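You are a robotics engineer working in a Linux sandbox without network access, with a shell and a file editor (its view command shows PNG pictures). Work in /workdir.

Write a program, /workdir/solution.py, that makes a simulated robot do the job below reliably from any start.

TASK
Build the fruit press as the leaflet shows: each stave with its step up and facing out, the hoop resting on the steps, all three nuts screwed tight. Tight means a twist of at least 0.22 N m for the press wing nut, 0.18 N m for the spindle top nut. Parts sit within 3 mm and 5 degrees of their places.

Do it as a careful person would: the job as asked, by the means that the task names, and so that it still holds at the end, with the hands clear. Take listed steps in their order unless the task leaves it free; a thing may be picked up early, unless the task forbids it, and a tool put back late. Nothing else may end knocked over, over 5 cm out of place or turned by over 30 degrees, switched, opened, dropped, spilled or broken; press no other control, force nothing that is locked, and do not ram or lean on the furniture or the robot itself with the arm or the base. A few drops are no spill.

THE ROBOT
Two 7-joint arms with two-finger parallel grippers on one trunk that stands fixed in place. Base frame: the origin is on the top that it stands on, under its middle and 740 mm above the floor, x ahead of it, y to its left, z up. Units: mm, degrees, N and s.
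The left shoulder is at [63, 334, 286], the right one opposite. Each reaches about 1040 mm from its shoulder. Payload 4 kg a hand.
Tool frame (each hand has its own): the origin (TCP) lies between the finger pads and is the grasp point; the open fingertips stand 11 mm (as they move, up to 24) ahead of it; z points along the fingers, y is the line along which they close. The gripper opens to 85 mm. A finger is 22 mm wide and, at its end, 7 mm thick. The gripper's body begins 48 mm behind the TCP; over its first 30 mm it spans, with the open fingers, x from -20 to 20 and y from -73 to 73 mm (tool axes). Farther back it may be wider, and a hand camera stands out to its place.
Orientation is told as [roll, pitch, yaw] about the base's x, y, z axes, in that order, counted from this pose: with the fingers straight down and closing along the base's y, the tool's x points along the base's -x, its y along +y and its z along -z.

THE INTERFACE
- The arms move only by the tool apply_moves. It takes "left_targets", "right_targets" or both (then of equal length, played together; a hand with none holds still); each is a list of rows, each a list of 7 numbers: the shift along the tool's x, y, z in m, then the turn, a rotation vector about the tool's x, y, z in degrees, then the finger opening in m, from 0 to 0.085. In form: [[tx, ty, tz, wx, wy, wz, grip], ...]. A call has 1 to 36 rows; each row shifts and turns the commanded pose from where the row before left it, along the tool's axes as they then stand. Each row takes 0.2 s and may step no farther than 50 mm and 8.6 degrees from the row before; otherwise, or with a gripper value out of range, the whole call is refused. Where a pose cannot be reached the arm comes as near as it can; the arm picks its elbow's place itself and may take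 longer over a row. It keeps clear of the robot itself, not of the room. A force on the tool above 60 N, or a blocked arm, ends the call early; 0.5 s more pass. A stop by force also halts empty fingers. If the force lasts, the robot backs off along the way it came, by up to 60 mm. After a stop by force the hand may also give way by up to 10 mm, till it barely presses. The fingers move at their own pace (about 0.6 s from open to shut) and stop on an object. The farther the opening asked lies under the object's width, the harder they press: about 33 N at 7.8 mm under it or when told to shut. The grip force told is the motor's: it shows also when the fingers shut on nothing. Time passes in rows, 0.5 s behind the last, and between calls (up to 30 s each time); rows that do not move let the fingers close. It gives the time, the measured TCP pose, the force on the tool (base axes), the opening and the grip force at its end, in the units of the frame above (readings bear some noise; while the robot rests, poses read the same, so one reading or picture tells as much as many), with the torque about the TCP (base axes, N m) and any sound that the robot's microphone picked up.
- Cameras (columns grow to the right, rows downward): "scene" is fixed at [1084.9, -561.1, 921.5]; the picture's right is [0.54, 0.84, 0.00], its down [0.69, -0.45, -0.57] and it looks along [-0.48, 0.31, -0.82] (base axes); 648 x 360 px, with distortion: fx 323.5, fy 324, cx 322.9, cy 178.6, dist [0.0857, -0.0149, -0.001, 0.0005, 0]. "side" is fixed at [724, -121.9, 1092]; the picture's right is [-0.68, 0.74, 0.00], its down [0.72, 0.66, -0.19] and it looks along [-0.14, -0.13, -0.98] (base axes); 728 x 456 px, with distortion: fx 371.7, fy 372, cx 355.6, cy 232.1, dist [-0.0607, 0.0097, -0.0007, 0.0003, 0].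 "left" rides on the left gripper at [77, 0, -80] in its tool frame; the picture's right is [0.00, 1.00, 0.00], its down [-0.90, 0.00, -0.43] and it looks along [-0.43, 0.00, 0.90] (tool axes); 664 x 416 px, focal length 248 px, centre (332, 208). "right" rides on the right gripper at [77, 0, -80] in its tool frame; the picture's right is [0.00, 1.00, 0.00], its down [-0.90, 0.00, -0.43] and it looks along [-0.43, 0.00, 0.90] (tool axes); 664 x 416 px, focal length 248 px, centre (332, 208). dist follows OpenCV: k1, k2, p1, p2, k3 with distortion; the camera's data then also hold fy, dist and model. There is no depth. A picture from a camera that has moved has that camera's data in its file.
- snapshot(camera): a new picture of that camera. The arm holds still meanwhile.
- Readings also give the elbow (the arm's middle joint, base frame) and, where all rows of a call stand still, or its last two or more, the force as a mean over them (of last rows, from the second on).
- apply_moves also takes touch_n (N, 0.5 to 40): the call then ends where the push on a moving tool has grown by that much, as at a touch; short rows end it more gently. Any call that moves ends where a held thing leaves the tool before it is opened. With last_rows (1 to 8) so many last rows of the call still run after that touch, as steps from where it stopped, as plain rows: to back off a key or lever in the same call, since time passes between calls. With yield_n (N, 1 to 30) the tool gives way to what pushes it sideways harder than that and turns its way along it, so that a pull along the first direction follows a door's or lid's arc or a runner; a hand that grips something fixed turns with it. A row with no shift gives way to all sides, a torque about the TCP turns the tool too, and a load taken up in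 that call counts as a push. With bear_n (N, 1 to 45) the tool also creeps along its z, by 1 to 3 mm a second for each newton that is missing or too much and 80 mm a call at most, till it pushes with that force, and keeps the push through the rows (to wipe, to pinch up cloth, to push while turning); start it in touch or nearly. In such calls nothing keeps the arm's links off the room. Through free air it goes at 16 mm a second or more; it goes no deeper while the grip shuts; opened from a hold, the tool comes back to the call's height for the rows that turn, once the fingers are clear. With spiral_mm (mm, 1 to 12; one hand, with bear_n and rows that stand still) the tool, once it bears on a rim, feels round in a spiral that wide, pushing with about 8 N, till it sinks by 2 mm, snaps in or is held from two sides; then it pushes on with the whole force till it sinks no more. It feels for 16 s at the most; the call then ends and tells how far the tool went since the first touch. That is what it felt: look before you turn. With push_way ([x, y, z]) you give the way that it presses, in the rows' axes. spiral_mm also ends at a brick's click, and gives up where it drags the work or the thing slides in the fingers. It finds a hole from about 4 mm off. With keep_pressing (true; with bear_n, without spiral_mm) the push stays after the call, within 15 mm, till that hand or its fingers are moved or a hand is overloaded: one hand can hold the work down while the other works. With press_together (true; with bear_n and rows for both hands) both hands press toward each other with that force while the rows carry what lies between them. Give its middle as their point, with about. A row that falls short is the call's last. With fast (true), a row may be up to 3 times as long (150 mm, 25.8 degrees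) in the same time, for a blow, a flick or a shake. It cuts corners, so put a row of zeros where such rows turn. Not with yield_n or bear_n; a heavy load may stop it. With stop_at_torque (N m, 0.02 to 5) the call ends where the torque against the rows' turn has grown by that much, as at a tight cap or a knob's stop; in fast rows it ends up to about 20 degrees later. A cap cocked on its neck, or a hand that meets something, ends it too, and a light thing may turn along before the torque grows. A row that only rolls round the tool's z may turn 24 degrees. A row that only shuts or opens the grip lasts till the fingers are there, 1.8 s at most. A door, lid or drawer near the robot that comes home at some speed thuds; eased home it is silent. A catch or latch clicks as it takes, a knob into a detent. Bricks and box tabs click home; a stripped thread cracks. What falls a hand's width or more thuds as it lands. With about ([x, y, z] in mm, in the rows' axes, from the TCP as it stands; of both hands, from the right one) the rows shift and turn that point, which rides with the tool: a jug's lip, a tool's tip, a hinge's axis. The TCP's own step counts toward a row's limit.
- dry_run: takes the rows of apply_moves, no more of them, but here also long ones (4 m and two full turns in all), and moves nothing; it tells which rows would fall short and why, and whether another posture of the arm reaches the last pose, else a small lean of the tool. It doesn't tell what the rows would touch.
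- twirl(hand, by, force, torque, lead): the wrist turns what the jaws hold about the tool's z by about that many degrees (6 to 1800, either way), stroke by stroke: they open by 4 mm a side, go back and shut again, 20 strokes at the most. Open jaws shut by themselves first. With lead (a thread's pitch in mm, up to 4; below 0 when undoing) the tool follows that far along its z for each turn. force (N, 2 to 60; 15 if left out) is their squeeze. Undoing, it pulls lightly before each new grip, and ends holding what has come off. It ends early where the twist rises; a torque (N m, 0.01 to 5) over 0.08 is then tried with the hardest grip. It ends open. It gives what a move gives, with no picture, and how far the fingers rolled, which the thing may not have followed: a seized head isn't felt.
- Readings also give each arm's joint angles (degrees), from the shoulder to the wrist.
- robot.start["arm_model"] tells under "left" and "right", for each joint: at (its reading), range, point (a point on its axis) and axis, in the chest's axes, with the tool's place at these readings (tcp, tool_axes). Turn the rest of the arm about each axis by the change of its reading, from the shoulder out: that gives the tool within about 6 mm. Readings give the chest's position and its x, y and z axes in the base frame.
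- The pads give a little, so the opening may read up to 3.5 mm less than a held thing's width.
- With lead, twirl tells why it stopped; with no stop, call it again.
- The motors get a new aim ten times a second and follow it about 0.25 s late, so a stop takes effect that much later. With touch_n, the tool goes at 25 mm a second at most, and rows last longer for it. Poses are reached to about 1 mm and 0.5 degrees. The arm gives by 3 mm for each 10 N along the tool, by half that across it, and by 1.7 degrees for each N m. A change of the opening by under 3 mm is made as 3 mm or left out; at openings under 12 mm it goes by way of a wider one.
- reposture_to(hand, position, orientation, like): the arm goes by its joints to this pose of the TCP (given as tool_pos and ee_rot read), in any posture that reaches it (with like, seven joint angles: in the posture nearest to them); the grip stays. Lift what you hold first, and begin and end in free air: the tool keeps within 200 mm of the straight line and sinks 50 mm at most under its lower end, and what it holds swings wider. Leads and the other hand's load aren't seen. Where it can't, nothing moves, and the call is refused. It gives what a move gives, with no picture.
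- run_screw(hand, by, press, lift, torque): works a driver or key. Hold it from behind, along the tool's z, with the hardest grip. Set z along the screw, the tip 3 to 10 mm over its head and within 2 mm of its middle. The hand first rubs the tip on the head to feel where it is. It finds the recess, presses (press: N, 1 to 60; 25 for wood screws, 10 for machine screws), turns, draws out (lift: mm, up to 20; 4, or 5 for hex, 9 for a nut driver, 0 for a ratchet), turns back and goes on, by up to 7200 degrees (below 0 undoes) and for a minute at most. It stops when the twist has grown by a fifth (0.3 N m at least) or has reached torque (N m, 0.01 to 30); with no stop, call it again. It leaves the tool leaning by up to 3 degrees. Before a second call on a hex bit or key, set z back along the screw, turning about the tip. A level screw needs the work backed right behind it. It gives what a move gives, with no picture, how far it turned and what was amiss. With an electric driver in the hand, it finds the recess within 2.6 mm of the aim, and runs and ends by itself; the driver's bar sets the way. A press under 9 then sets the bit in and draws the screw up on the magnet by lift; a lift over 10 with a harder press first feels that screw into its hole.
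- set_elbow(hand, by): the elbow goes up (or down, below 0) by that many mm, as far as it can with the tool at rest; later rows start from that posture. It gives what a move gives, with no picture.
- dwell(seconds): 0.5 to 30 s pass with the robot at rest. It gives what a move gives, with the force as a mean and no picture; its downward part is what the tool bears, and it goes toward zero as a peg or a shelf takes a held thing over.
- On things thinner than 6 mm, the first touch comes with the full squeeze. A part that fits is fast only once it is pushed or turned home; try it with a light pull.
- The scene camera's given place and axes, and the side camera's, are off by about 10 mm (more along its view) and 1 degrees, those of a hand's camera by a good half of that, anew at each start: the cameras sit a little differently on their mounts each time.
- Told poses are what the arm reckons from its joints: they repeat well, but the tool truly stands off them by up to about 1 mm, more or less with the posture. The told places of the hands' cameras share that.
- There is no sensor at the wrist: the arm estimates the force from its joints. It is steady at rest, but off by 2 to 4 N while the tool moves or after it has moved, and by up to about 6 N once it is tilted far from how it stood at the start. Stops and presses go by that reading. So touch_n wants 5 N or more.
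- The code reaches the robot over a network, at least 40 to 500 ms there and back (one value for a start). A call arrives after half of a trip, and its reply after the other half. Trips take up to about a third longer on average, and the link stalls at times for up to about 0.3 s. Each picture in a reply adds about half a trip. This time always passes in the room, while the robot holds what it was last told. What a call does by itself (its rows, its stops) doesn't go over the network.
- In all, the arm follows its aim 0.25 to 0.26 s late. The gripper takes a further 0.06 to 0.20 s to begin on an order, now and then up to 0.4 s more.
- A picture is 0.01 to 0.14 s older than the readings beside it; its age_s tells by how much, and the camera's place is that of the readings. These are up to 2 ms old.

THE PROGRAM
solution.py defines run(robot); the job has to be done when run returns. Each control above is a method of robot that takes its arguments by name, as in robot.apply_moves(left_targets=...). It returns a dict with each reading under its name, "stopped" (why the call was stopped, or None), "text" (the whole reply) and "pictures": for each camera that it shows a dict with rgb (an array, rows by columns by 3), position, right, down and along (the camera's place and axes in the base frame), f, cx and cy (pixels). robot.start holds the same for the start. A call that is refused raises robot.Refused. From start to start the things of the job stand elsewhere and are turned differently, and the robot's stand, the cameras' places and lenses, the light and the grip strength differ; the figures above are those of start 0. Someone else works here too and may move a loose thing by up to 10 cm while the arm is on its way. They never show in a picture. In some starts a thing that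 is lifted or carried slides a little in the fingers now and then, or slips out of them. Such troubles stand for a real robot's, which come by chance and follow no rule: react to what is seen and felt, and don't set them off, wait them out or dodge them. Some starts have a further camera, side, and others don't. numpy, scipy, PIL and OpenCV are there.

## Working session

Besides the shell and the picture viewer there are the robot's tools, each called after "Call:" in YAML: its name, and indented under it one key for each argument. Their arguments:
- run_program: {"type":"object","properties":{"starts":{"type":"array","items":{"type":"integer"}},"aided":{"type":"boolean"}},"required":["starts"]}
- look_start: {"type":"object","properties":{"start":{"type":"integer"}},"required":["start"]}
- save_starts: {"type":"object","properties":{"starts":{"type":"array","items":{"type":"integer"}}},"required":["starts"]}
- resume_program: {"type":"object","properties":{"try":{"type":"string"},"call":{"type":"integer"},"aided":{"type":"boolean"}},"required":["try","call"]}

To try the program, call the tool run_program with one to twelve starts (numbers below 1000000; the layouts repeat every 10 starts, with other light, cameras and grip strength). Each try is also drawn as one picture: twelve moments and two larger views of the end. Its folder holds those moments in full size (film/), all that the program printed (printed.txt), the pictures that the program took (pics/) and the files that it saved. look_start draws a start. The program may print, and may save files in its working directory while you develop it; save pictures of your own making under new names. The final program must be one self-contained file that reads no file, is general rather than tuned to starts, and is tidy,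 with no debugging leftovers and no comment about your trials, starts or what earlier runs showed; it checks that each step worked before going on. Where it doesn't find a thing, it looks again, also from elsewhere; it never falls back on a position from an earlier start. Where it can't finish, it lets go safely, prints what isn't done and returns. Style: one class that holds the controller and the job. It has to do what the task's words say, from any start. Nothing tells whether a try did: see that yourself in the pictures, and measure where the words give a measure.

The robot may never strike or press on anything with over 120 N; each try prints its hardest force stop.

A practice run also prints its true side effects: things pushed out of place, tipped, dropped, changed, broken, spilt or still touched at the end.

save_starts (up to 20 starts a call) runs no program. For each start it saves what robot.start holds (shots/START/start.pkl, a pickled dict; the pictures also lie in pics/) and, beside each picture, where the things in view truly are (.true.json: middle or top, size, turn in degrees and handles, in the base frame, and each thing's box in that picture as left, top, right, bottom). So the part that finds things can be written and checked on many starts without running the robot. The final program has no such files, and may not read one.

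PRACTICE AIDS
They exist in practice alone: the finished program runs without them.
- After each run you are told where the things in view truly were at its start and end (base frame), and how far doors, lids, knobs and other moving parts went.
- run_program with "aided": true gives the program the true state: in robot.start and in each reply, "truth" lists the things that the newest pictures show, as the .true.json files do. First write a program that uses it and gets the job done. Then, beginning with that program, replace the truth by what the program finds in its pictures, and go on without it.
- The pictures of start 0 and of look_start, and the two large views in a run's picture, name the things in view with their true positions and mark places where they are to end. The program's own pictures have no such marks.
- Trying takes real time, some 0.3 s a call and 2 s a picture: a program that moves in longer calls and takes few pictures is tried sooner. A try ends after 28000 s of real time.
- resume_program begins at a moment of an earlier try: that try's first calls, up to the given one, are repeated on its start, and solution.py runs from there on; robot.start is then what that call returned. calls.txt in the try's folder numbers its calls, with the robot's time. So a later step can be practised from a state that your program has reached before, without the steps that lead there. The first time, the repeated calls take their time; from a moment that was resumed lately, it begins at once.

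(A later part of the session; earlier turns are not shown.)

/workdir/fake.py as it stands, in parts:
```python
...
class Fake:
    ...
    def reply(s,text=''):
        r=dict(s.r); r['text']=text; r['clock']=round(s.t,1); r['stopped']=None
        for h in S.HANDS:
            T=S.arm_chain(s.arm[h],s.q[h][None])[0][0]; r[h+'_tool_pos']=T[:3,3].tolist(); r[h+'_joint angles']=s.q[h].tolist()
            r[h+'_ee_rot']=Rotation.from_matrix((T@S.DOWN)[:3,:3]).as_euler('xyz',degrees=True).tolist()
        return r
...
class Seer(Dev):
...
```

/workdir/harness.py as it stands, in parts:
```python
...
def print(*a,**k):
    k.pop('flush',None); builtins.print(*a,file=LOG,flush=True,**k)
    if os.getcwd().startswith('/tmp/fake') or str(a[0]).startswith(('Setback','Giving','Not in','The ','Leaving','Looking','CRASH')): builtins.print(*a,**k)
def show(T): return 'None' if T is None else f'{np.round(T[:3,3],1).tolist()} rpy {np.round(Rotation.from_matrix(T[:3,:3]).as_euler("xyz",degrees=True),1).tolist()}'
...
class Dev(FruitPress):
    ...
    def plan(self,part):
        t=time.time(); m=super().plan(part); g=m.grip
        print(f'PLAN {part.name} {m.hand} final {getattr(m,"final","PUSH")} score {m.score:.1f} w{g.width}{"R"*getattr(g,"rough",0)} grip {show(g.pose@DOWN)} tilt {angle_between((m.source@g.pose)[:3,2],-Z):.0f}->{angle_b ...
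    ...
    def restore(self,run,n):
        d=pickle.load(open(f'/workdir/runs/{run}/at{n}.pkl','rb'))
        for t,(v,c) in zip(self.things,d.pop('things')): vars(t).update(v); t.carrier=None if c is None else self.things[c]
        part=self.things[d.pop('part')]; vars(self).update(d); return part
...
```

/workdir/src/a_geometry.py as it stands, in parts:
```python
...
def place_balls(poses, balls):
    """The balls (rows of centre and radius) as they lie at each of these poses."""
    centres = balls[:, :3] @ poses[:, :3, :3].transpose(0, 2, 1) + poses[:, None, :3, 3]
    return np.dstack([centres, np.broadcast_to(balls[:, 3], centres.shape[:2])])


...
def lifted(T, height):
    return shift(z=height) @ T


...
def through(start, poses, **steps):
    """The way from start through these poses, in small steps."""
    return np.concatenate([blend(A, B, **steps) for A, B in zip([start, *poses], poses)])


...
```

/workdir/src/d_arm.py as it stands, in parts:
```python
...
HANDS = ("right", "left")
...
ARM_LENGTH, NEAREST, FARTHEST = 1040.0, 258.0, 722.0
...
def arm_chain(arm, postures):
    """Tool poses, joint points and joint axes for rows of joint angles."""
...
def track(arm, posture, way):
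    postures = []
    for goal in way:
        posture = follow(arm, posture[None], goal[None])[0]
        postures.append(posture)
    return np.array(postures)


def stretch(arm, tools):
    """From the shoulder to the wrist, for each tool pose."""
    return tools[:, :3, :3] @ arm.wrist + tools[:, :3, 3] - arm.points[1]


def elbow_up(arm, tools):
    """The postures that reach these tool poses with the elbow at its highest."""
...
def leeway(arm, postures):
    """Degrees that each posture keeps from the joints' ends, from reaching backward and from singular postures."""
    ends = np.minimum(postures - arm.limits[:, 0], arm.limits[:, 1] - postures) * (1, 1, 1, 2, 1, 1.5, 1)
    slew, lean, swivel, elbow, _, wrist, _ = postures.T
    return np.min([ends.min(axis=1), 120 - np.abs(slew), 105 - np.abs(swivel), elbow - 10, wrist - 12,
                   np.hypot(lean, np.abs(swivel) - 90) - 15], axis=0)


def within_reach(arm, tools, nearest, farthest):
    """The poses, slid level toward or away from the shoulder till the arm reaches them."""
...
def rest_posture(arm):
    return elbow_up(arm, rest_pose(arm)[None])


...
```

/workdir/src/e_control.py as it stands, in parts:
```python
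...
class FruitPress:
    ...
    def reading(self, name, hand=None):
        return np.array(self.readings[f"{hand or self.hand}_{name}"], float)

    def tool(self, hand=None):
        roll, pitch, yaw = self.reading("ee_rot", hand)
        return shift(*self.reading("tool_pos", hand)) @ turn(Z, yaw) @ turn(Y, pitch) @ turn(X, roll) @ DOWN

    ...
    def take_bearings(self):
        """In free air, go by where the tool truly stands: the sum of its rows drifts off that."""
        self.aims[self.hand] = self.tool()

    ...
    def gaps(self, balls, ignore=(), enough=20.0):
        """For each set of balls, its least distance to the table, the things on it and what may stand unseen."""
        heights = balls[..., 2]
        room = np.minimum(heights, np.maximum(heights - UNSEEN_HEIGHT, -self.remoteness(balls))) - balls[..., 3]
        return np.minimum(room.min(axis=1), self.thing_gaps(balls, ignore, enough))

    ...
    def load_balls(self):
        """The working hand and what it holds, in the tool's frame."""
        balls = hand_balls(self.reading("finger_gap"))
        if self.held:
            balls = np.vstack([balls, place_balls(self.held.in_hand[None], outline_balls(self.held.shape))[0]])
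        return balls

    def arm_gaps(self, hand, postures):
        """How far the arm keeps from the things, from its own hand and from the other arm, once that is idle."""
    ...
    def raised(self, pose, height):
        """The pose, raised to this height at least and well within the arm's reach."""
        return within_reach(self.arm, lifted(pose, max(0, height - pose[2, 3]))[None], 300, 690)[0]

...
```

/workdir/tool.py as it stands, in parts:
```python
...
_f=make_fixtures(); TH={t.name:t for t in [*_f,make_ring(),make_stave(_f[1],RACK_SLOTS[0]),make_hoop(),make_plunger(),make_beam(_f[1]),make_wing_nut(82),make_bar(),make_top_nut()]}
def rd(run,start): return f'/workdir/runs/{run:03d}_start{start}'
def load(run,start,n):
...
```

```bash
cd /workdir && cat fake.py; for s in 72 75 78 73; do echo "== $s"; grep -n -B7 "no clear way\|out of reach" runs/024_start$s/log.txt | grep -E "PLAN|Setback|^[0-9]*-#|EXAM" | sed -e 's/  */ /g' | cut -c1-210 | head -24; done
```

```text
"""kinematics-only stand-in for the robot with perfect sight, to catch mistakes before a try"""
import sys, pickle, os, re, numpy as np
os.makedirs('/tmp/fake',exist_ok=True); os.chdir('/tmp/fake')
sys.path.insert(0,'/workdir'); import solution as S
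from solution import *
class Fake:
    Refused=ValueError; width=20
    def __init__(s,n):
        s.start=pickle.load(open(f'/workdir/shots/{n}/start.pkl','rb')); s.r=dict(s.start)
        s.arm={h:S.make_arm(s.start,h) for h in S.HANDS}; s.q={h:np.array(s.start[h+'_joint angles']) for h in S.HANDS}
        s.T={h:S.arm_chain(s.arm[h],s.q[h][None])[0][0] for h in S.HANDS}; s.t=0
    def reply(s,text=''):
        r=dict(s.r); r['text']=text; r['clock']=round(s.t,1); r['stopped']=None
        for h in S.HANDS:
            T=S.arm_chain(s.arm[h],s.q[h][None])[0][0]; r[h+'_tool_pos']=T[:3,3].tolist(); r[h+'_joint angles']=s.q[h].tolist()
            r[h+'_ee_rot']=Rotation.from_matrix((T@S.DOWN)[:3,:3]).as_euler('xyz',degrees=True).tolist()
        return r
    def apply_moves(s,**k):
        for h in S.HANDS:
            rows=k.get(h+'_targets',[]); assert len(rows)<=36
            for r in rows:
                assert np.linalg.norm(r[:3])<=.05 and (np.linalg.norm(r[3:6])<=8.6 or (abs(r[5])<=24 and np.abs(r[:5]).max()<1e-6)) and 0<=r[6]<=.085,r
                s.T[h]=s.T[h]@S.shift(*np.array(r[:3])*1000)@S.turn(r[3:6]); s.q[h]=S.follow(s.arm[h],s.q[h][None],s.T[h][None],3)[0]; on=r[6]*1000<s.width-3
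                s.r[h+'_finger_gap']=s.width if on else r[6]*1000; s.r[h+'_finger_force']=33 if on else 0; s.t+=.2
                if S.leeway(s.arm[h],s.q[h][None])[0]<0: print('   !! leeway',s.q[h])
        s.t+=.7; return s.reply()
    def twirl(s,**k): return s.reply('rose to the torque asked for')
    def reposture_to(s,hand,position,orientation,like):
        s.T[hand]=S.shift(*position)@S.turn(S.Z,orientation[2])@S.turn(S.Y,orientation[1])@S.turn(S.X,orientation[0])@S.DOWN; s.q[hand]=S.follow(s.arm[hand],np.array([like]),s.T[hand][None],6)[0]; return s.reply()
    def snapshot(s,camera):
        P=dict(s.start['pictures'][camera])
        C=s.T[camera]@S.CAMERA; P.update(position=C[:3,3],right=C[:3,0],down=C[:3,1],along=C[:3,2],rgb=P['rgb']*0)
        return {'pictures':{camera:P},'text':'','stopped':None}
class Seer(Dev):
    def calibrate(s,views): s.place_all(s.fixtures)
    def find_fixtures(s,views,*a): pass
    def find_parts(s,views,*a):
        if s.ring.pose is None: s.place_all([p for p in s.parts if not p.carrier])
    def place_all(s,things):
        for t in things:
            s.set_pose(t,s.world[t.name].pop(0)); t.leads=[t.pose]
    def grasp(s,at,grip): s.robot.width=grip.width; return super().grasp(at,grip)
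    def set_fingers(s,o):
        r=super().set_fingers(o); return r
    def let_go(s,*a): super().let_go(*a); s.robot.width=0
    def land(s,b): s.slide(s.carry_to(lifted(s.base.pose@b,7))); return True
    def wedge_tight(s,nut): s.robot.width=27; return super().wedge_tight(nut)
    def screw(s,nut): super().screw(nut); s.robot.width=0
def fit(s,T,*a,**k): return Record(pose=T,share=.6,count=100)
def match(thing,s,point,*a): return Record(pose=thing.pose,share=.1,count=100)
def search(s,poses,*a): return Record(pose=poses[0],share=.1,count=100)
S.fit,S.match,S.search=fit,match,search; S.weighed=lambda p,r,*a: r
def parse(text):
    w={}
    for m in re.finditer(r'\n   ([a-z ]+) \[(.*?)\] rpy \[(.*?)\]',text):
        T=shift(*eval(m.group(2))); T[:3,:3]=Rotation.from_euler('xyz',eval(m.group(3)),degrees=True).as_matrix(); w.setdefault(m.group(1),[]).append(T)
    return w
if __name__=='__main__':
    n=int(sys.argv[1]); d=Seer(Fake(n)); d.world=parse(open(f'/workdir/worlds/{n}.txt').read()); d.build()
== 72
671-#317 t701.2 l travel.set_fingers 1 at [387.7 565.1 399.8] [ -0.2 0. -144.9] F [-1.1 0.5 2.1] Tz 0.11 gap 37.6 0.1 J [-34 12 2 76 0 92 1]
672-#318 t702.9 l travel.withdraw 1 at [387.7 565.1 399.8] [ -0.2 0. -144.9] F [-1.1 0.5 2.1] Tz 0.11 gap 37.6 0.0 J [-34 12 2 76 0 92 1]
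673-#319 t704.6 l travel.withdraw 1 at [387.7 565.1 399.8] [ -0.2 0. -144.9] F [-1. 0.4 2.1] Tz 0.1 gap 37.6 0.0 J [-34 12 2 76 0 92 1]
674-#320 t706.2 l travel.withdraw 1 at [387.7 565.1 399.8] [ -0.2 0. -144.9] F [-1. 0.3 2.2] Tz 0.11 gap 37.6 0.1 J [-34 12 2 76 0 92 1]
675-#321 t707.8 l travel.withdraw 1 at [387.5 564.8 420.3] [ -0.2 0. -145. ] F [ 0.1 -0.5 2.2] Tz 0.15 gap 37.6 0.0 J [-34 12 2 72 0 96 1]
676-#322 t709.6 l withdraw.swing_to at [387.2 564.7 399.6] [ -0.2 -0.1 -144.9] F [-1.1 -1.6 0.1] Tz 0.31 gap 37.6 0.1 J [-34 12 2 76 0 92 1]
677-#323 t711.3 l withdraw.swing_to at [387.3 564.8 399.7] [ -0.2 0. -144.9] F [-1.1 -1.6 0.1] Tz 0.3 gap 37.6 0.1 J [-34 12 2 76 0 92 1]
678:Setback with the wing nut: found no clear way for the hand.
680-#324 t724.5 l travel.set_fingers 1 at [387.2 564.8 399.8] [ -0.2 0. -144.9] F [-0.9 -1.9 -0.2] Tz 0.32 gap 29.6 0.0 J [-34 12 2 76 0 92 1]
681-#325 t734.4 l travel.swing_to at [ 125. -211.2 419.8] [ -6.9 -7. -104.6] F [-0.6 -1. 1.5] Tz 0.09 gap 29.6 0.1 J [ 78 32 2 43 -11 102 -154]
682-#326 t736.0 l travel.swing_to at [ 125.1 -211.3 419.6] [ -6.9 -7. -104.6] F [-0.8 -1.2 1.5] Tz 0.1 gap 29.6 0.1 J [ 78 32 2 43 -11 102 -154]
683-#327 t737.6 l travel.swing_to at [ 125.1 -211.3 419.6] [ -6.9 -7. -104.6] F [-0.8 -1. 1.5] Tz 0.1 gap 29.6 0.1 J [ 78 32 2 43 -11 102 -154]
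684-#328 t739.2 l travel.swing_to at [ 125.1 -211.3 419.6] [ -6.9 -7. -104.6] F [-0.6 -1.1 1.5] Tz 0.09 gap 29.6 0.1 J [ 78 32 2 43 -11 102 -154]
685-#329 t740.7 l travel.swing_to at [ 125.1 -211.3 419.7] [ -6.9 -7. -104.6] F [-0.6 -1.2 1.5] Tz 0.09 gap 29.6 0.1 J [ 78 32 2 43 -11 102 -154]
686-#330 t742.3 l travel.swing_to at [ 125.1 -211.3 419.6] [ -6.9 -7. -104.6] F [-0.8 -1.2 1.3] Tz 0.09 gap 29.6 0.1 J [ 78 32 2 43 -11 102 -154]
687:Setback with the wing nut: found no clear way for the hand.
688-PLAN wing nut left final False score -0.8 w28.0R grip [16.4, 20.8, 8.9] rpy [-172.1, 50.3, -107.8] tilt 40->40 to [457.4, 43.3, 11.0] rpy [89.4, -23.9, 130.5] 15.8s
689-#331 t755.6 l travel.withdraw 1 at [ 125.1 -211.3 419.6] [ -6.9 -7. -104.6] F [-0.6 -1. 1.4] Tz 0.07 gap 29.6 0.2 J [ 78 32 2 43 -11 102 -154]
690-#332 t757.1 l travel.withdraw 1 at [ 125.1 -211.3 419.6] [ -6.9 -7. -104.6] F [-0.6 -1.1 1.4] Tz 0.06 gap 29.6 0.2 J [ 78 32 2 43 -11 102 -154]
691-#333 t758.6 l travel.withdraw 1 at [ 125.1 -211.3 419.6] [ -6.9 -7. -104.6] F [-0.6 -1. 1.4] Tz 0.07 gap 29.6 0.1 J [ 78 32 2 43 -11 102 -154]
692-#334 t760.1 l travel.withdraw 1 at [ 124.9 -211.3 420.9] [ -6.9 -7. -104.6] F [-1.4 -1.3 1.2] Tz 0.08 gap 29.6 0.0 J [ 78 32 2 43 -11 102 -154]
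693-#335 t770.2 l withdraw.swing_to at [387.4 564.9 400.2] [ 0. 0.3 -144.7] F [-1.4 -1.4 1.1] Tz 0.02 gap 29.6 0.1 J [-34 12 2 76 0 92 1]
694-#336 t771.8 l withdraw.swing_to at [387.6 564.8 400.2] [ 0. 0.3 -144.7] F [-1.3 -1.4 1.2] Tz 0.03 gap 29.6 0.1 J [-34 12 2 76 0 92 1]
695:Setback with the wing nut: found no clear way for the hand.
== 75
620-#298 t630.4 l travel.set_fingers 1 at [387.4 565.1 400. ] [ 0.2 -0.1 -145.1] F [-0.1 0. 0.1] Tz -0.05 gap 21.2 0.1 J [-33 12 4 76 -1 92 2]
621-#299 t637.0 l travel.swing_to at [ 120.8 -235.4 419.4] [ 0.8 -21.6 -157. ] F [-1. 1.3 0.2] Tz 0.0 gap 21.2 0.1 J [ 72 34 0 42 -22 100 -100]
622-#300 t638.5 l travel.withdraw 1 at [ 119.9 -234.5 420. ] [ 0.9 -21.6 -157. ] F [-0.4 0.5 0.3] Tz -0.02 gap 21.2 0.1 J [ 72 34 0 43 -22 100 -100]
623-#301 t640.1 l travel.swing_to at [ 121. -235.1 419.7] [ 0.9 -21.6 -157. ] F [-1. 0.2 0.1] Tz -0.05 gap 21.2 0.1 J [ 72 34 0 42 -22 100 -100]
624-#302 t641.6 l travel.withdraw 1 at [ 120.1 -234.3 420. ] [ 0.9 -21.6 -157. ] F [-1. 0.1 0.3] Tz -0.04 gap 21.2 0.0 J [ 72 34 0 43 -22 100 -100]
625-#303 t643.1 l travel.swing_to at [ 121. -235.1 419.8] [ 0.9 -21.6 -156.9] F [-1. -0.1 0.5] Tz -0.06 gap 21.2 0.0 J [ 72 34 0 42 -22 100 -100]
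626-#304 t649.6 l travel.withdraw 22 at [388.7 564.5 398.7] [ -0.2 0. -145. ] F [-0.4 -0.2 1.3] Tz -0.05 gap 21.2 0.0 J [ 5 16 57 77 -13 94 15]
627:Setback with the wing nut: found no clear way for the hand.
628-PLAN wing nut left final False score -0.8 w34.0R grip [12.9, 17.6, 8.1] rpy [107.8, -21.3, 118.5] tilt 40->40 to [347.1, 61.0, 9.6] rpy [89.1, -18.3, 23.7] 23.2s
629-#305 t662.5 l travel.withdraw 1 at [388.7 564.4 398.8] [ -0.2 0. -145. ] F [-0.4 -0.2 1.2] Tz -0.06 gap 21.2 0.0 J [ 5 16 57 77 -13 94 15]
630-#306 t664.1 l travel.withdraw 1 at [388.7 564.4 398.8] [ -0.2 0. -145. ] F [-0.4 -0.3 1.3] Tz -0.04 gap 21.2 0.1 J [ 5 16 57 77 -13 94 15]
631-#307 t665.6 l travel.withdraw 1 at [388.7 564.4 398.8] [ -0.2 0. -145. ] F [-0.4 -0.3 1.2] Tz -0.02 gap 21.2 0.0 J [ 5 16 57 77 -13 94 15]
632-#308 t667.2 l travel.withdraw 1 at [388.1 564.7 420.4] [ -0.2 0. -145. ] F [-0.6 0.2 0.4] Tz 0.1 gap 21.2 0.1 J [ 4 16 57 73 -14 98 15]
633-#309 t671.3 l withdraw.swing_to at [386.8 564.9 399.5] [ 0.1 -0.2 -145. ] F [-1. 0.4 0.7] Tz -0.01 gap 21.2 0.1 J [-34 12 2 76 -1 92 2]
634-#310 t672.9 l withdraw.swing_to at [386.9 564.9 399.4] [ 0.1 -0.3 -145. ] F [-0.9 0.4 0.7] Tz -0.01 gap 21.2 0.1 J [-34 12 2 76 -1 92 2]
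635:Setback with the wing nut: found no clear way for the hand.
636-PLAN wing nut left final False score -35.9 w11 grip [11.7, 24.8, 5.5] rpy [90.0, 0.0, 140.0] tilt 22->40 to [213.8, -185.8, 26.3] rpy [90.0, 0.0, 89.1] 38.0s
637-#311 t705.9 l travel.swing_to at [ 120.4 -234.7 419.9] [ 1. -21.6 -156.8] F [-0.9 0.7 0.4] Tz -0.08 gap 21.2 0.0 J [ 72 34 -1 43 -21 99 -100]
638-#312 t707.4 l travel.swing_to at [ 120.8 -234.5 420. ] [ 1. -21.6 -156.8] F [-0.8 0.7 0.4] Tz -0.08 gap 21.2 0.0 J [ 72 34 -1 43 -21 99 -100]
639-#313 t708.9 l travel.swing_to at [ 120.8 -234.5 420. ] [ 1. -21.6 -156.8] F [-0.8 0.7 0.4] Tz -0.08 gap 21.2 0.1 J [ 72 34 -1 43 -21 99 -100]
640-#314 t710.4 l travel.swing_to at [ 120.8 -234.5 420. ] [ 1. -21.6 -156.8] F [-0.9 0.7 0.4] Tz -0.09 gap 21.2 0.0 J [ 72 34 -1 43 -21 99 -100]
641-#315 t711.8 l travel.swing_to at [ 120.8 -234.5 420. ] [ 1. -21.6 -156.8] F [-0.8 0.7 0.4] Tz -0.07 gap 21.2 0.2 J [ 72 34 -1 43 -21 99 -100]
642-#316 t713.3 l travel.swing_to at [ 120.7 -234.5 420. ] [ 1. -21.6 -156.8] F [-0.8 0.7 0.4] Tz -0.08 gap 21.2 0.0 J [ 72 34 -1 43 -21 99 -100]
643:Setback with the wing nut: found no clear way for the hand.
== 78
88-#41 t134.7 r travel.swing_to at [ 575.2 -214.7 420.4] [ 0.8 -34.4 36.5] F [ 1.4 0.8 -1.6] Tz -0.03 gap 20.3 34.5 J [ 11 9 12 86 -26 60 -134]
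89-#42 t137.6 r travel.swing_to at [ 575.1 -215. 260.6] [ 0.7 -34.6 36.5] F [ 0.4 2.2 -2.6] Tz -0.24 gap 20.3 34.8 J [ 7 16 8 108 -42 35 -113]
90-#43 t140.0 r travel.swing_to at [ 575.3 -214.8 260.1] [ 0.7 -34.6 36.5] F [ 0.3 2.4 -2.3] Tz -0.23 gap 20.3 34.5 J [ 7 16 8 108 -42 35 -113]
91-#44 t141.6 r travel.swing_to at [ 575.3 -214.7 260.2] [ 0.7 -34.6 36.5] F [ 0.2 2.5 -2.3] Tz -0.24 gap 20.3 34.5 J [ 7 16 8 108 -42 35 -113]
92-#45 t143.2 r travel.swing_to at [ 575.3 -214.7 260.2] [ 0.7 -34.6 36.5] F [ 0.3 2.6 -2.2] Tz -0.25 gap 20.3 34.5 J [ 7 16 8 108 -42 35 -113]
93-#46 t144.8 r travel.swing_to at [ 575.3 -214.7 260.2] [ 0.7 -34.6 36.5] F [ 0.4 2.5 -2.4] Tz -0.24 gap 20.3 34.9 J [ 7 16 8 108 -42 35 -113]
94:Setback with the ring: found no clear way for the hand.
126-#65 t186.4 r travel.withdraw 3 at [ 878.9 -206.2 147. ] [ 0.2 33.4 -145.1] F [ 1.8 2.6 -4.8] Tz -0.06 gap 21.4 36.0 J [ -8 67 -39 40 23 50 25]
127-#66 t191.6 r travel.swing_to at [ 573.7 -214.1 420.2] [ 0.5 34.2 -141.3] F [ 1.3 0.7 -4.9] Tz -0.1 gap 21.4 36.0 J [ 12 8 13 86 -26 60 47]
128-#67 t194.4 r travel.swing_to at [ 573.9 -215.1 259.3] [ 0.3 34.3 -141.3] F [ 0.3 1.7 -2.1] Tz -0.13 gap 21.4 36.1 J [ 6 16 7 108 -41 35 69]
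129-#68 t196.0 r travel.swing_to at [ 574.3 -215.2 259.5] [ 0.5 34.3 -141.2] F [ 0.1 1.1 -2.6] Tz -0.13 gap 21.4 35.9 J [ 7 16 7 108 -41 35 68]
130-#69 t197.6 r travel.swing_to at [ 574.3 -215.2 259.5] [ 0.5 34.3 -141.2] F [ 0. 1.1 -2.6] Tz -0.13 gap 21.4 35.7 J [ 7 16 7 108 -41 35 68]
131-#70 t199.1 r travel.swing_to at [ 574.3 -215.2 259.5] [ 0.5 34.3 -141.2] F [-0.1 1.2 -2.5] Tz -0.15 gap 21.4 36.0 J [ 7 16 7 108 -41 35 68]
132:Setback with the ring: found no clear way for the hand.
694-#346 t817.6 r travel.withdraw 3 at [ 440.1 -355.1 150.6] [ -0.2 0. -15.5] F [-0.6 2. -2. ] Tz -0.21 gap 42.1 34.6 J [ 32 27 49 114 -26 51 -165]
695-#347 t826.2 r travel.withdraw 36 at [ 440.7 -354.8 229.1] [ -0.2 0.1 -93.9] F [-0.6 1.8 -2.4] Tz -0.12 gap 42.1 34.4 J [-13 16 -11 104 3 61 86]
696-#348 t829.0 r travel.withdraw 10 at [ 440.2 -354.4 250.9] [ -0.1 -0.1 -15.7] F [ 0.7 2.4 -1. ] Tz -0.01 gap 42.1 34.0 J [-24 15 -26 101 7 65 161]
697-#349 t830.9 r travel.withdraw 3 at [ 440.8 -354.6 340.5] [ 0. -0.1 -15.3] F [ 0.3 2.7 -1.1] Tz -0.16 gap 42.1 34.1 J [-25 11 -26 89 5 81 163]
698-#350 t832.7 r travel.withdraw 2 at [ 441.2 -354.6 419.7] [ -0.1 -0.1 -15.3] F [-0.4 2.6 -0.9] Tz -0.12 gap 42.1 34.6 J [-24 11 -26 75 5 95 164]
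699-#351 t842.4 r withdraw.swing_to at [ 387.3 -564.4 399.8] [ -0.1 0.1 145.1] F [ 0.3 3.1 -1.4] Tz 0.01 gap 42.1 34.7 J [-33 12 4 76 -1 92 2]
700-#352 t844.1 r withdraw.swing_to at [ 387.4 -564.3 399.7] [ -0.1 0.1 145.2] F [ 0.3 3.1 -1.5] Tz 0.01 gap 42.1 34.2 J [-33 12 4 76 -1 92 2]
701:Setback with the wing nut: found no clear way for the hand.
866-#456 t1211.7 r travel.set_fingers 1 at [ 369.5 -179.6 78.4] [-28.7 -2.7 170.1] F [ 0.2 2.8 -1.3] Tz 0.05 gap 30.4 0.0 J [-15 32 -20 134 -56 22 41]
867-#457 t1213.8 r travel.withdraw 2 at [ 369.3 -179.1 150.1] [-28.6 -2.6 170.1] F [ 0. 4.3 -1.5] Tz -0.03 gap 30.4 0.2 J [-10 18 -12 130 -44 37 24]
== 73
810-EXAMINED wing nut True [126.1, -213.4, 15.0] rpy [128.5, 0.2, -93.4]
811-PLAN wing nut left final False score -22.3 w42 grip [0.0, 15.3, 2.7] rpy [180.0, -50.0, 90.0] tilt 2->40 to [360.6, -267.6, 26.3] rpy [90.0, 0.0, 85.0] 40.8s
812-#440 t962.1 r change_to.travel 14 at [ 389.5 -563.6 401.2] [ 0.4 -0.2 145.3] F [-2. 0.4 0.1] Tz 0.18 gap 85.0 0.0 J [ -2 14 45 76 -10 94 11]
813-#441 t964.9 r change_to.swing_to at [ 387.6 -565.3 400.3] [ 0. -0.1 144.9] F [-0.5 0.3 0.1] Tz 0.11 gap 85.0 0.0 J [-34 12 3 75 -1 92 1]
814-#442 t966.1 l travel.set_fingers 1 at [387.7 564.9 399.8] [ 0.1 -0.1 -145. ] F [-0.1 0.3 1.2] Tz -0.1 gap 56.5 0.0 J [-34 12 2 76 0 92 1]
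815-#443 t972.2 l approach.travel 30 at [ 114.5 -212.7 254.4] [ -0.3 -1.4 176.5] F [0.9 0. 0.2] Tz 0.0 gap 56.5 0.0 J [ 66 40 -36 66 21 81 -95] 
817:Setback with the wing nut: the hand was stopped on its way (out of reach).
818-PLAN wing nut left final False score -27.3 w42 grip [0.0, 15.3, 2.7] rpy [180.0, 50.0, -90.0] tilt 2->40 to [360.6, -267.6, 26.3] rpy [90.0, 0.0, 85.0] 27.3s
819-#444 t999.1 l travel.withdraw 1 at [ 114.6 -212.6 254.7] [ -0.3 -1.4 176.5] F [ 0.9 -0.1 0.4] Tz 0.0 gap 56.5 0.0 J [ 66 40 -36 66 21 81 -95]
820-#445 t1000.4 l travel.withdraw 1 at [ 114.6 -212.6 254.7] [ -0.3 -1.4 176.5] F [ 0.9 -0.1 0.3] Tz -0.03 gap 56.5 0.1 J [ 66 40 -36 66 21 81 -95]
821-#446 t1002.1 l travel.withdraw 3 at [ 114. -212.3 340.5] [ -0.2 -1.4 176.5] F [-0.4 0.2 0.2] Tz 0.03 gap 56.5 0.0 J [ 68 38 -35 53 19 95 -92]
822-#447 t1003.9 l travel.withdraw 3 at [ 112. -188.6 419.6] [ -0.2 -1.4 176.5] F [-0.3 0.7 0.8] Tz -0.1 gap 56.5 0.0 J [ 70 35 -36 42 20 108 -91]
823-#448 t1011.5 l withdraw.swing_to at [387.6 564.9 400.1] [ -0.1 0. -145.1] F [0.6 0.1 0.8] Tz -0.01 gap 56.5 0.0 J [-34 12 2 76 0 92 1]
824-#449 t1018.9 l approach.travel 36 at [ 114.9 -213. 257.3] [ 0.1 1.4 -3.3] F [ 0.5 0.4 -0.2] Tz 0.0 gap 56.5 0.1 J [ 57 47 -60 66 38 87 74] 
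826:Setback with the wing nut: the hand was stopped on its way (out of reach).
```

```bash
cd /workdir && sed -n '816p;825p' runs/024_start73/log.txt | cut -c1-700; echo; sed -n 664,700p runs/024_start72/log.txt | grep -E "PLAN|EXAM|change_to" | cut -c1-250; ls runs/024_start72/at*.pkl | tr '\n' ' '; echo; sed -n 612,620p runs/024_start75/log.txt | cut -c1-250;  ls runs/024_start75/at*.pkl | tr '\n' ' '; echo; sed -n 686,694p runs/024_start78/log.txt | cut -c1-250; sed -n 858,880p runs/024_start78/log.txt | cut -c1-220
```

```text
      >> ['left hand out of reach, approached as far as the arm can: row 26 (row 26: the arm would meet the other arm; short by 15.0 mm and 0.0 degrees)']
      >> ['left hand out of reach, approached as far as the arm can: row 33 (row 33: the arm would meet the other arm; short by 16.0 mm and 0.0 degrees)']

EXAMINED wing nut True [141.1, -273.2, 15.9] rpy [89.4, -23.9, -49.5]
PLAN wing nut left final False score -1.4 w30.0R grip [15.5, 20.9, 13.9] rpy [159.8, -58.9, 83.5] tilt 30->30 to [465.9, 59.7, 16.0] rpy [89.4, -23.9, -4.5] 25.3s
#315 t697.0 r change_to.travel 35 at [ 387.9 -564.   400. ] [  0.1   0.1 145.1] F [-1.   0.4  1.1] Tz -0.08 gap 85.3 0.1 J [-54  14 -25  75   6  92  -5]
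#316 t699.8 r change_to.swing_to at [ 387.8 -564.9  399.8] [  0.    0.1 145. ] F [-1.2  1.1 -0.8] Tz -0.01 gap 85.3 0.1 J [-35  12   1  76   0  92   1]
PLAN wing nut left final False score -0.7 w22.0R grip [12.2, 20.5, 4.6] rpy [-106.1, -54.3, -12.5] tilt 10->10 to [472.7, 56.2, 11.0] rpy [89.4, -23.9, -49.5] 16.5s
PLAN wing nut left final False score -0.8 w28.0R grip [16.4, 20.8, 8.9] rpy [-172.1, 50.3, -107.8] tilt 40->40 to [457.4, 43.3, 11.0] rpy [89.4, -23.9, 130.5] 15.8s
PLAN wing nut left final False score -2.0 w22.0R grip [6.3, 22.1, -1.6] rpy [102.2, 39.7, 162.2] tilt 10->10 to [472.7, 56.2, 11.0] rpy [89.4, -23.9, -49.5] 12.0s
runs/024_start72/at110.pkl runs/024_start72/at130.pkl runs/024_start72/at144.pkl runs/024_start72/at160.pkl runs/024_start72/at174.pkl runs/024_start72/at188.pkl runs/024_start72/at202.pkl runs/024_start72/at216.pkl runs/024_start72/at233.pkl runs/024_start72/at255.pkl runs/024_start72/at272.pkl runs/024_start72/at28.pkl runs/024_start72/at292.pkl runs/024_start72/at307.pkl runs/024_start72/at323.pkl runs/024_start72/at330.pkl runs/024_start72/at336.pkl runs/024_start72/at342.pkl runs/024_start72/at399.pkl runs/024_start72/at412.pkl runs/024_start72/at431.pkl runs/024_start72/at488.pkl runs/024_start72/at506.pkl runs/024_start72/at51.pkl runs/024_start72/at521.pkl runs/024_start72/at539.pkl runs/024_start72/at556.pkl runs/024_start72/at609.pkl runs/024_start72/at626.pkl runs/024_start72/at642.pkl runs/024_start72/at66.pkl runs/024_start72/at662.pkl runs/024_start72/at679.pkl runs/024_start72/at694.pkl runs/024_start72/at720.pkl runs/024_start72/at762.pkl runs/024_start72/at80.pkl runs/024_start72/at89.pkl 
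      match wing nut near [148, -342, 17] 27t 0.61 n304 [148.5, -334.9, 15.5] rpy [89.2, -17.7, 23.5] 0.3s
      match wing nut near [152, -344, 16] 16t 0.62 n304 [148.4, -334.9, 15.5] rpy [89.1, -18.3, 23.7] 0.3s
      match wing nut near [148, -342, 17] 954t 0.62 n304 [148.4, -335.0, 15.4] rpy [88.7, -18.4, 23.8] 3.8s
      match wing nut near [152, -344, 16] 16t 0.62 n304 [148.4, -335.0, 15.4] rpy [88.9, -18.4, 23.8] 0.4s
EXAMINED wing nut True [148.4, -334.9, 16.6] rpy [89.1, -18.3, 23.7]
PLAN wing nut left final False score -32.1 w11 grip [11.7, 24.8, 5.5] rpy [90.0, 0.0, 140.0] tilt 22->40 to [213.8, -185.8, 26.3] rpy [90.0, 0.0, 89.1] 33.5s
#296 t627.9 r change_to.travel 23 at [ 388.6 -564.5  398.8] [ -0.2  -0.4 144.8] F [-1.9  1.2 -0.9] Tz -0.06 gap 85.3 0.1 J [-30  12   7  75  -2  93   2]
#297 t629.0 r change_to.swing_to at [ 387.7 -565.5  400.1] [ -0.1   0.2 144.9] F [-0.7  0.9 -0.5] Tz -0.1 gap 85.3 0.1 J [-35  12   2  76   0  92   1]
#298 t630.4 l travel.set_fingers 1 at [387.4 565.1 400. ] [   0.2   -0.1 -145.1] F [-0.1  0.   0.1] Tz -0.05 gap 21.2 0.1 J [-33  12   4  76  -1  92   2]
runs/024_start75/at113.pkl runs/024_start75/at129.pkl runs/024_start75/at143.pkl runs/024_start75/at157.pkl runs/024_start75/at171.pkl runs/024_start75/at185.pkl runs/024_start75/at203.pkl runs/024_start75/at224.pkl runs/024_start75/at243.pkl runs/024_start75/at263.pkl runs/024_start75/at278.pkl runs/024_start75/at290.pkl runs/024_start75/at30.pkl runs/024_start75/at304.pkl runs/024_start75/at310.pkl runs/024_start75/at316.pkl runs/024_start75/at370.pkl runs/024_start75/at392.pkl runs/024_start75/at410.pkl runs/024_start75/at462.pkl runs/024_start75/at475.pkl runs/024_start75/at487.pkl runs/024_start75/at504.pkl runs/024_start75/at521.pkl runs/024_start75/at539.pkl runs/024_start75/at54.pkl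 runs/024_start75/at581.pkl runs/024_start75/at634.pkl runs/024_start75/at665.pkl runs/024_start75/at685.pkl runs/024_start75/at706.pkl runs/024_start75/at71.pkl runs/024_start75/at725.pkl runs/024_start75/at763.pkl runs/024_start75/at778.pkl runs/024_start75/at85.pkl runs/024_start75/at99.pkl 
#341 snap v103
      approach wing nut 0.64 n473 by [-0.1, -0.4, -0.4] [-0.2, -0.4, -0.7]
      refit wing nut 0.69 n163 by [0.1, -0.2, 0.0] [-0.1, -0.1, -0.2]
#342 t812.6 r fetch.grasp 4 10 at [ 440.1 -355.2   26.7] [ -0.2   0.  -15.5] F [-0.4  2.2  0.9] Tz -0.12 gap 56.2 0.1 J [  19   40   32  120  -40   31 -153]
#343 t813.8 r squeeze.set_fingers 1 at [ 440.3 -355.1   27. ] [ -0.2   0.  -15.5] F [-0.4  2.4  1.2] Tz -0.12 gap 42.1 34.2 J [  19   40   32  120  -40   31 -153]
#344 t815.0 r advance.fetch 2 at [ 440.4 -354.4   57.1] [ -0.2   0.  -15.5] F [ 0.   1.9 -2.1] Tz -0.15 gap 42.1 34.0 J [  22   36   36  119  -36   36 -156]
#345 snap v104
      check_hold wing nut 0.67 n137 by [-0.1, -0.1, -0.4] [-0.2, 0.1, 0.1]
#346 t817.6 r travel.withdraw 3 at [ 440.1 -355.1  150.6] [ -0.2   0.  -15.5] F [-0.6  2.  -2. ] Tz -0.21 gap 42.1 34.6 J [  32   27   49  114  -26   51 -165]
#455 snap v123
      recognise wing nut 0.16 n322 by [0.6, -0.1, 0.9] [0.1, -1.7, 2.2]
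      match wing nut near [395, -152, 17] 27t 0.33 n303 [399.6, -141.2, 3.7] rpy [2.3, -4.9, 58.3] 0.3s
      match wing nut near [400, -142, 14] 16t 0.33 n304 [399.4, -140.6, 3.9] rpy [4.8, -6.8, 57.6] 0.2s
      match wing nut near [395, -152, 17] 954t 0.67 n306 [398.9, -140.9, 16.6] rpy [-100.4, -40.6, -150.8] 3.1s
      match wing nut near [403, -150, 15] 16t 0.67 n306 [398.9, -141.0, 16.6] rpy [-100.4, -40.6, -150.7] 0.2s
EXAMINED wing nut True [398.9, -141.0, 17.1] rpy [-100.4, -40.6, -150.7]
PLAN wing nut right final False score 0.6 w22.0R grip [9.8, -16.9, 1.2] rpy [118.3, -44.9, 3.5] tilt 20->20 to [386.3, 60.1, 18.1] rpy [-100.4, -40.6, -150.7] 15.4s
#456 t1211.7 r travel.set_fingers 1 at [ 369.5 -179.6   78.4] [-28.7  -2.7 170.1] F [ 0.2  2.8 -1.3] Tz 0.05 gap 30.4 0.0 J [-15  32 -20 134 -56  22  41]
#457 t1213.8 r travel.withdraw 2 at [ 369.3 -179.1  150.1] [-28.6  -2.6 170.1] F [ 0.   4.3 -1.5] Tz -0.03 gap 30.4 0.2 J [-10  18 -12 130 -44  37  24]
#458 t1219.5 r travel.swing_to at [ 403.4 -143.2  340.1] [  -5.6  -19.3 -104.3] F [-1.8  3.1 -1.2] Tz 0.1 gap 30.4 0.1 J [ 33  24  -3  73   9 102  39]
#459 t1221.8 r travel.swing_to at [ 404.5 -142.8  259.4] [  -5.7  -19.3 -104.3] F [0.3 4.6 0.2] Tz 0.15 gap 30.4 0.1 J [34 27 -2 83  9 88 38]
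#460 t1223.4 r travel.swing_to at [ 404.4 -142.8  259.9] [  -5.6  -19.3 -104.3] F [0.1 4.4 0.2] Tz 0.15 gap 30.4 0.1 J [34 27 -2 83  9 88 38]
#461 t1225.0 r travel.swing_to at [ 404.4 -142.8  259.9] [  -5.6  -19.3 -104.3] F [0.3 4.1 0.3] Tz 0.14 gap 30.4 0.0 J [34 27 -2 83  9 88 38]
#462 t1226.6 r travel.swing_to at [ 404.4 -142.8  259.9] [  -5.6  -19.3 -104.3] F [0.3 4.5 0.2] Tz 0.15 gap 30.4 0.1 J [34 27 -2 83  9 88 38]
Setback with the wing nut: found no clear way for the hand.
PLAN wing nut right final False score 0.6 w36.0R grip [12.8, -21.3, 8.0] rpy [-130.7, -47.2, -115.1] tilt 20->20 to [386.3, 60.1, 18.1] rpy [-100.4, -40.6, -150.7] 15.9s
#463 t1247.1 r approach.travel 16 at [ 407.  -149.7   94.9] [-17.4 -10.  -28.4] F [ 0.4  2.5 -1.8] Tz -0.08 gap 30.4 0.0 J [ 30  37 -14 104  28  58  89]
#464 t1248.3 r travel.set_fingers 1 at [ 407.2 -150.    95.2] [-17.3 -10.  -28.1] F [ 0.8  2.6 -1.2] Tz -0.04 gap 44.5 0.0 J [ 30  37 -14 104  28  57  89]
#465 snap v124
      approach wing nut 0.67 n448 by [-0.1, 0.1, -0.6] [0.0, 0.0, 0.1]
      refit wing nut 0.76 n141 by [-0.4, 0.3, -0.0] [-0.3, 0.2, -0.5]
#466 t1251.8 r fetch.grasp 4 10 at [ 407.  -150.3   40.5] [-18.   -9.9 -28.5] F [-0.1  2.6  0.5] Tz 0.03 gap 44.5 0.1 J [ 31  44 -13 105  31  51  85]
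```

```bash
cd /workdir && cat > t66.py <<'EOF'
import sys; sys.path.insert(0,'/workdir')
from fake import *
import fake, builtins, collections
def world(run,start,n,q):
    R=Fake(start%10); d=Seer(R); d.surveyed=True; part=d.restore(f'{run:03d}_start{start}',n)
    for h in HANDS:
        R.q[h]=np.array(q[h],float) if h in q else rest_posture(R.arm[h])[0]; R.T[h]=arm_chain(R.arm[h],R.q[h][None])[0][0]
        R.r[h+'_finger_gap']=d.openings[h]
    d.readings=R.reply(); d.aims={h:d.tool(h) for h in HANDS}
    return R,d,part
def why(d,goal,then):
    arm,start,balls,posture=d.arm,d.aim,d.load_balls(),d.reading("joint angles")
    way=through(start,[goal],stride=14,angle=4); P=track(arm,posture,[*way,*through(goal,[goal,*then])])
    print(' leeway',leeway(arm,P).round().astype(int)); print(' armgap',d.arm_gaps(d.hand,P).round().astype(int)); print(' gaps',d.gaps(place_balls(way,balls)).round().astype(int)); print(' last',P[-1].round())
if __name__=='__main__':
  for run,start,n in ((24,72,323),(24,75,304)):
    R,d,part=world(run,start,n,{}); d.hand='left'
    m=d.plan(part); at=m.source@m.grip.pose; goal=within_reach(d.arm,lifted(at,55)[None],NEAREST,FARTHEST)[0]
    R.r['left_finger_gap']=m.grip.opening
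    print(show(at),show(goal),np.linalg.norm(stretch(d.arm,np.array([at,goal,lifted(at,55)])),axis=1))
    q=elbow_up(d.arm,at[None])[0]; print('posture',q.round(),d.arm_gaps('left',q[None]))
    for h in (180,260,340,420):
        last,*back=[at,goal,d.raised(goal,h)]; P=track(d.arm,q,through(last,back)); print(h,show(back[-1]),P[-1].round(),'gaps',d.arm_gaps('left',P).round(),'leeway',leeway(d.arm,P).round())
        R.q['left']=P[-1]; R.T['left']=back[-1]; d.readings=R.reply(); d.take_bearings(); why(d,goal,[at])
EOF
export OMP_NUM_THREADS=1; time python t66.py 2>&1 | cut -c1-260
```

```text
PLAN wing nut left final False score -0.4 w30.0R grip [15.5, 20.9, 13.9] rpy [159.8, -58.9, 83.5] tilt 30->30 to [465.9, 59.7, 16.0] rpy [89.4, -23.9, -4.5] 10.6s
[134.3, -286.4, 41.4] rpy [180.0, 30.0, 30.0] [134.3, -286.4, 96.4] rpy [180.0, 30.0, 30.0] [583.1 587.9 587.9]
posture [ 69.  56.  -0.  77. -40.  50. -72.] [30.]
180 [134.3, -286.4, 180.0] rpy [180.0, 30.0, 30.0] [ 70.  44.   3.  72. -36.  64. -82.] gaps [30. 30. 30. 30. 30.] leeway [40. 43. 46. 49. 50.]
 leeway [50 49 48 46 45 43 43 40 38]
 armgap [30 30 30 30 30 30 30 30 30]
 gaps [10 10 10 10 10 10]
 last [ 69.  56.  -0.  77. -40.  50. -71.]
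260 [134.3, -286.4, 260.0] rpy [180.0, 30.0, 30.0] [ 71.  40.   4.  64. -34.  74. -89.] gaps [30. 30. 30. 30. 30. 22.  1.] leeway [40. 43. 47. 50. 50. 49. 49.]
 leeway [49 49 49 49 50 50 50 49 47 46 45 43 43 40 38]
 armgap [10 19 28 30 30 30 30 30 30 30 30 30 30 30 30]
 gaps [10 10 10 10 10 10 10 10 10 10 10 10]
 last [ 69.  56.  -0.  77. -40.  50. -71.]
340 [134.3, -286.4, 340.0] rpy [180.0, 30.0, 30.0] [ 71.  39.   5.  52. -33.  86. -95.] gaps [ 30.  30.  30.  30.  30.  17.  -4. -18. -22.] leeway [40. 43. 47. 50. 49. 49. 49. 48. 42.]
 leeway [45 47 49 49 49 49 49 49 49 49 50 50 50 49 47 46 44 43 43 40 38]
 armgap [-21 -20 -16 -12  -5   2  10  19  29  30  30  30  30  30  30  30  30  30  30  30  30]
 gaps [10 10 10 10 10 10 10 10 10 10 10 10 10 10 10 10 10 10]
 last [ 69.  56.  -0.  77. -40.  50. -71.]
420 [126.4, -265.8, 420.0] rpy [180.0, 30.0, 30.0] [  71.   36.    5.   43.  -33.   96. -102.] gaps [ 30.  30.  30.  30.  30.  16.  -3. -14. -14. -14. -12.] leeway [40. 43. 47. 50. 49. 49. 49. 49. 46. 40. 31.]
 leeway [34 38 41 43 46 48 49 49 49 49 49 49 49 49 49 49 50 50 50 48 47 46 44 43 43 40 38]
 armgap [-12 -12 -14 -14 -13 -15 -15 -14 -11  -7  -1   6  14  22  30  30  30  30  30  30  30  30  30  30  30  30  30]
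 gaps [20 20 20 15 10 10 10 10 10 10 10 10 10 10 10 10 10 10 10 10 10 10 10 10]
 last [ 69.  56.  -0.  77. -40.  50. -71.]
PLAN wing nut left final False score -33.4 w11 grip [11.7, 24.8, 5.5] rpy [90.0, 0.0, 140.0] tilt 22->40 to [213.8, -185.8, 26.3] rpy [90.0, 0.0, 89.1] 22.6s
[153.4, -338.3, 43.9] rpy [179.1, 21.7, 23.1] [153.4, -338.3, 98.9] rpy [179.1, 21.7, 23.1] [655.9 662.  662. ]
posture [ 72.  62.  -0.  56. -25.  61. -84.] [21.9]
180 [153.4, -338.3, 180.0] rpy [179.1, 21.7, 23.1] [ 73.  54.   1.  48. -23.  76. -90.] gaps [27. 30. 30. 28. 17.] leeway [45. 44. 42. 40. 38.]
 leeway [39 40 41 42 43 44 44 45 46]
 armgap [22 28 30 30 30 30 30 27 22]
 gaps [11 11 11 11 11 11]
 last [ 72.  62.  -0.  56. -25.  61. -84.]
260 [148.7, -323.2, 260.0] rpy [179.1, 21.7, 23.1] [ 73.  49.   1.  43. -23.  85. -94.] gaps [27. 30. 30. 23. 12.  8. -9.] leeway [45. 44. 43. 42. 39. 37. 33.]
 leeway [35 36 37 39 40 41 41 42 43 43 44 44 44 45 46]
 armgap [ 0  8  8 10 13 17 22 28 30 30 30 30 30 27 22]
 gaps [ 9  9  9  9 10 10 10 10 10 11 11 11]
 last [ 72.  62.  -0.  56. -25.  61. -84.]
340 [137.0, -286.0, 340.0] rpy [179.1, 21.7, 23.1] [ 73.  42.   1.  43. -22.  92. -96.] gaps [ 27.  30.  30.  21.  11.   8. -13. -24. -24.] leeway [45. 44. 44. 44. 44. 42. 40. 37. 33.]
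 leeway [34 36 37 39 40 41 42 42 43 43 44 44 44 44 44 44 44 44 44 45 46]
 armgap [-26 -25 -23 -19 -14  -7   1  10   9  11  13  17  22  28  30  30  30  30  30  27  22]
 gaps [11 11 11 10 10  9  9  9  9  8  8  8  9  9 10 10 11 11]
 last [ 72.  62.  -0.  56. -25.  61. -84.]
420 [120.9, -235.1, 420.0] rpy [179.1, 21.7, 23.1] [  73.   34.    1.   43.  -23.  100. -100.] gaps [ 27.  30.  30.  21.  12.   7. -10. -16.  -9.  -2.   8.] leeway [45. 44. 46. 47. 47. 47. 46. 44. 41. 34. 26.]
 leeway [29 32 35 37 40 42 43 44 44 45 46 46 47 47 47 47 47 47 47 47 46 46 45 45 44 44 45 46]
 armgap [  5   2  -3  -6  -8 -11 -14 -16 -15 -14 -10  -5   1   8  12  12  13  15  19  24  29  30  30  30  30  30  27  22]
 gaps [20 20 20 20 18 17 16 14 13 12 12 12 11 11 10 10  9  9  8  8  8  9 10 10 11]
 last [ 72.  62.  -0.  56. -25.  61. -84.]
real	0m36.489s
user	0m35.882s
sys	0m0.498s
```

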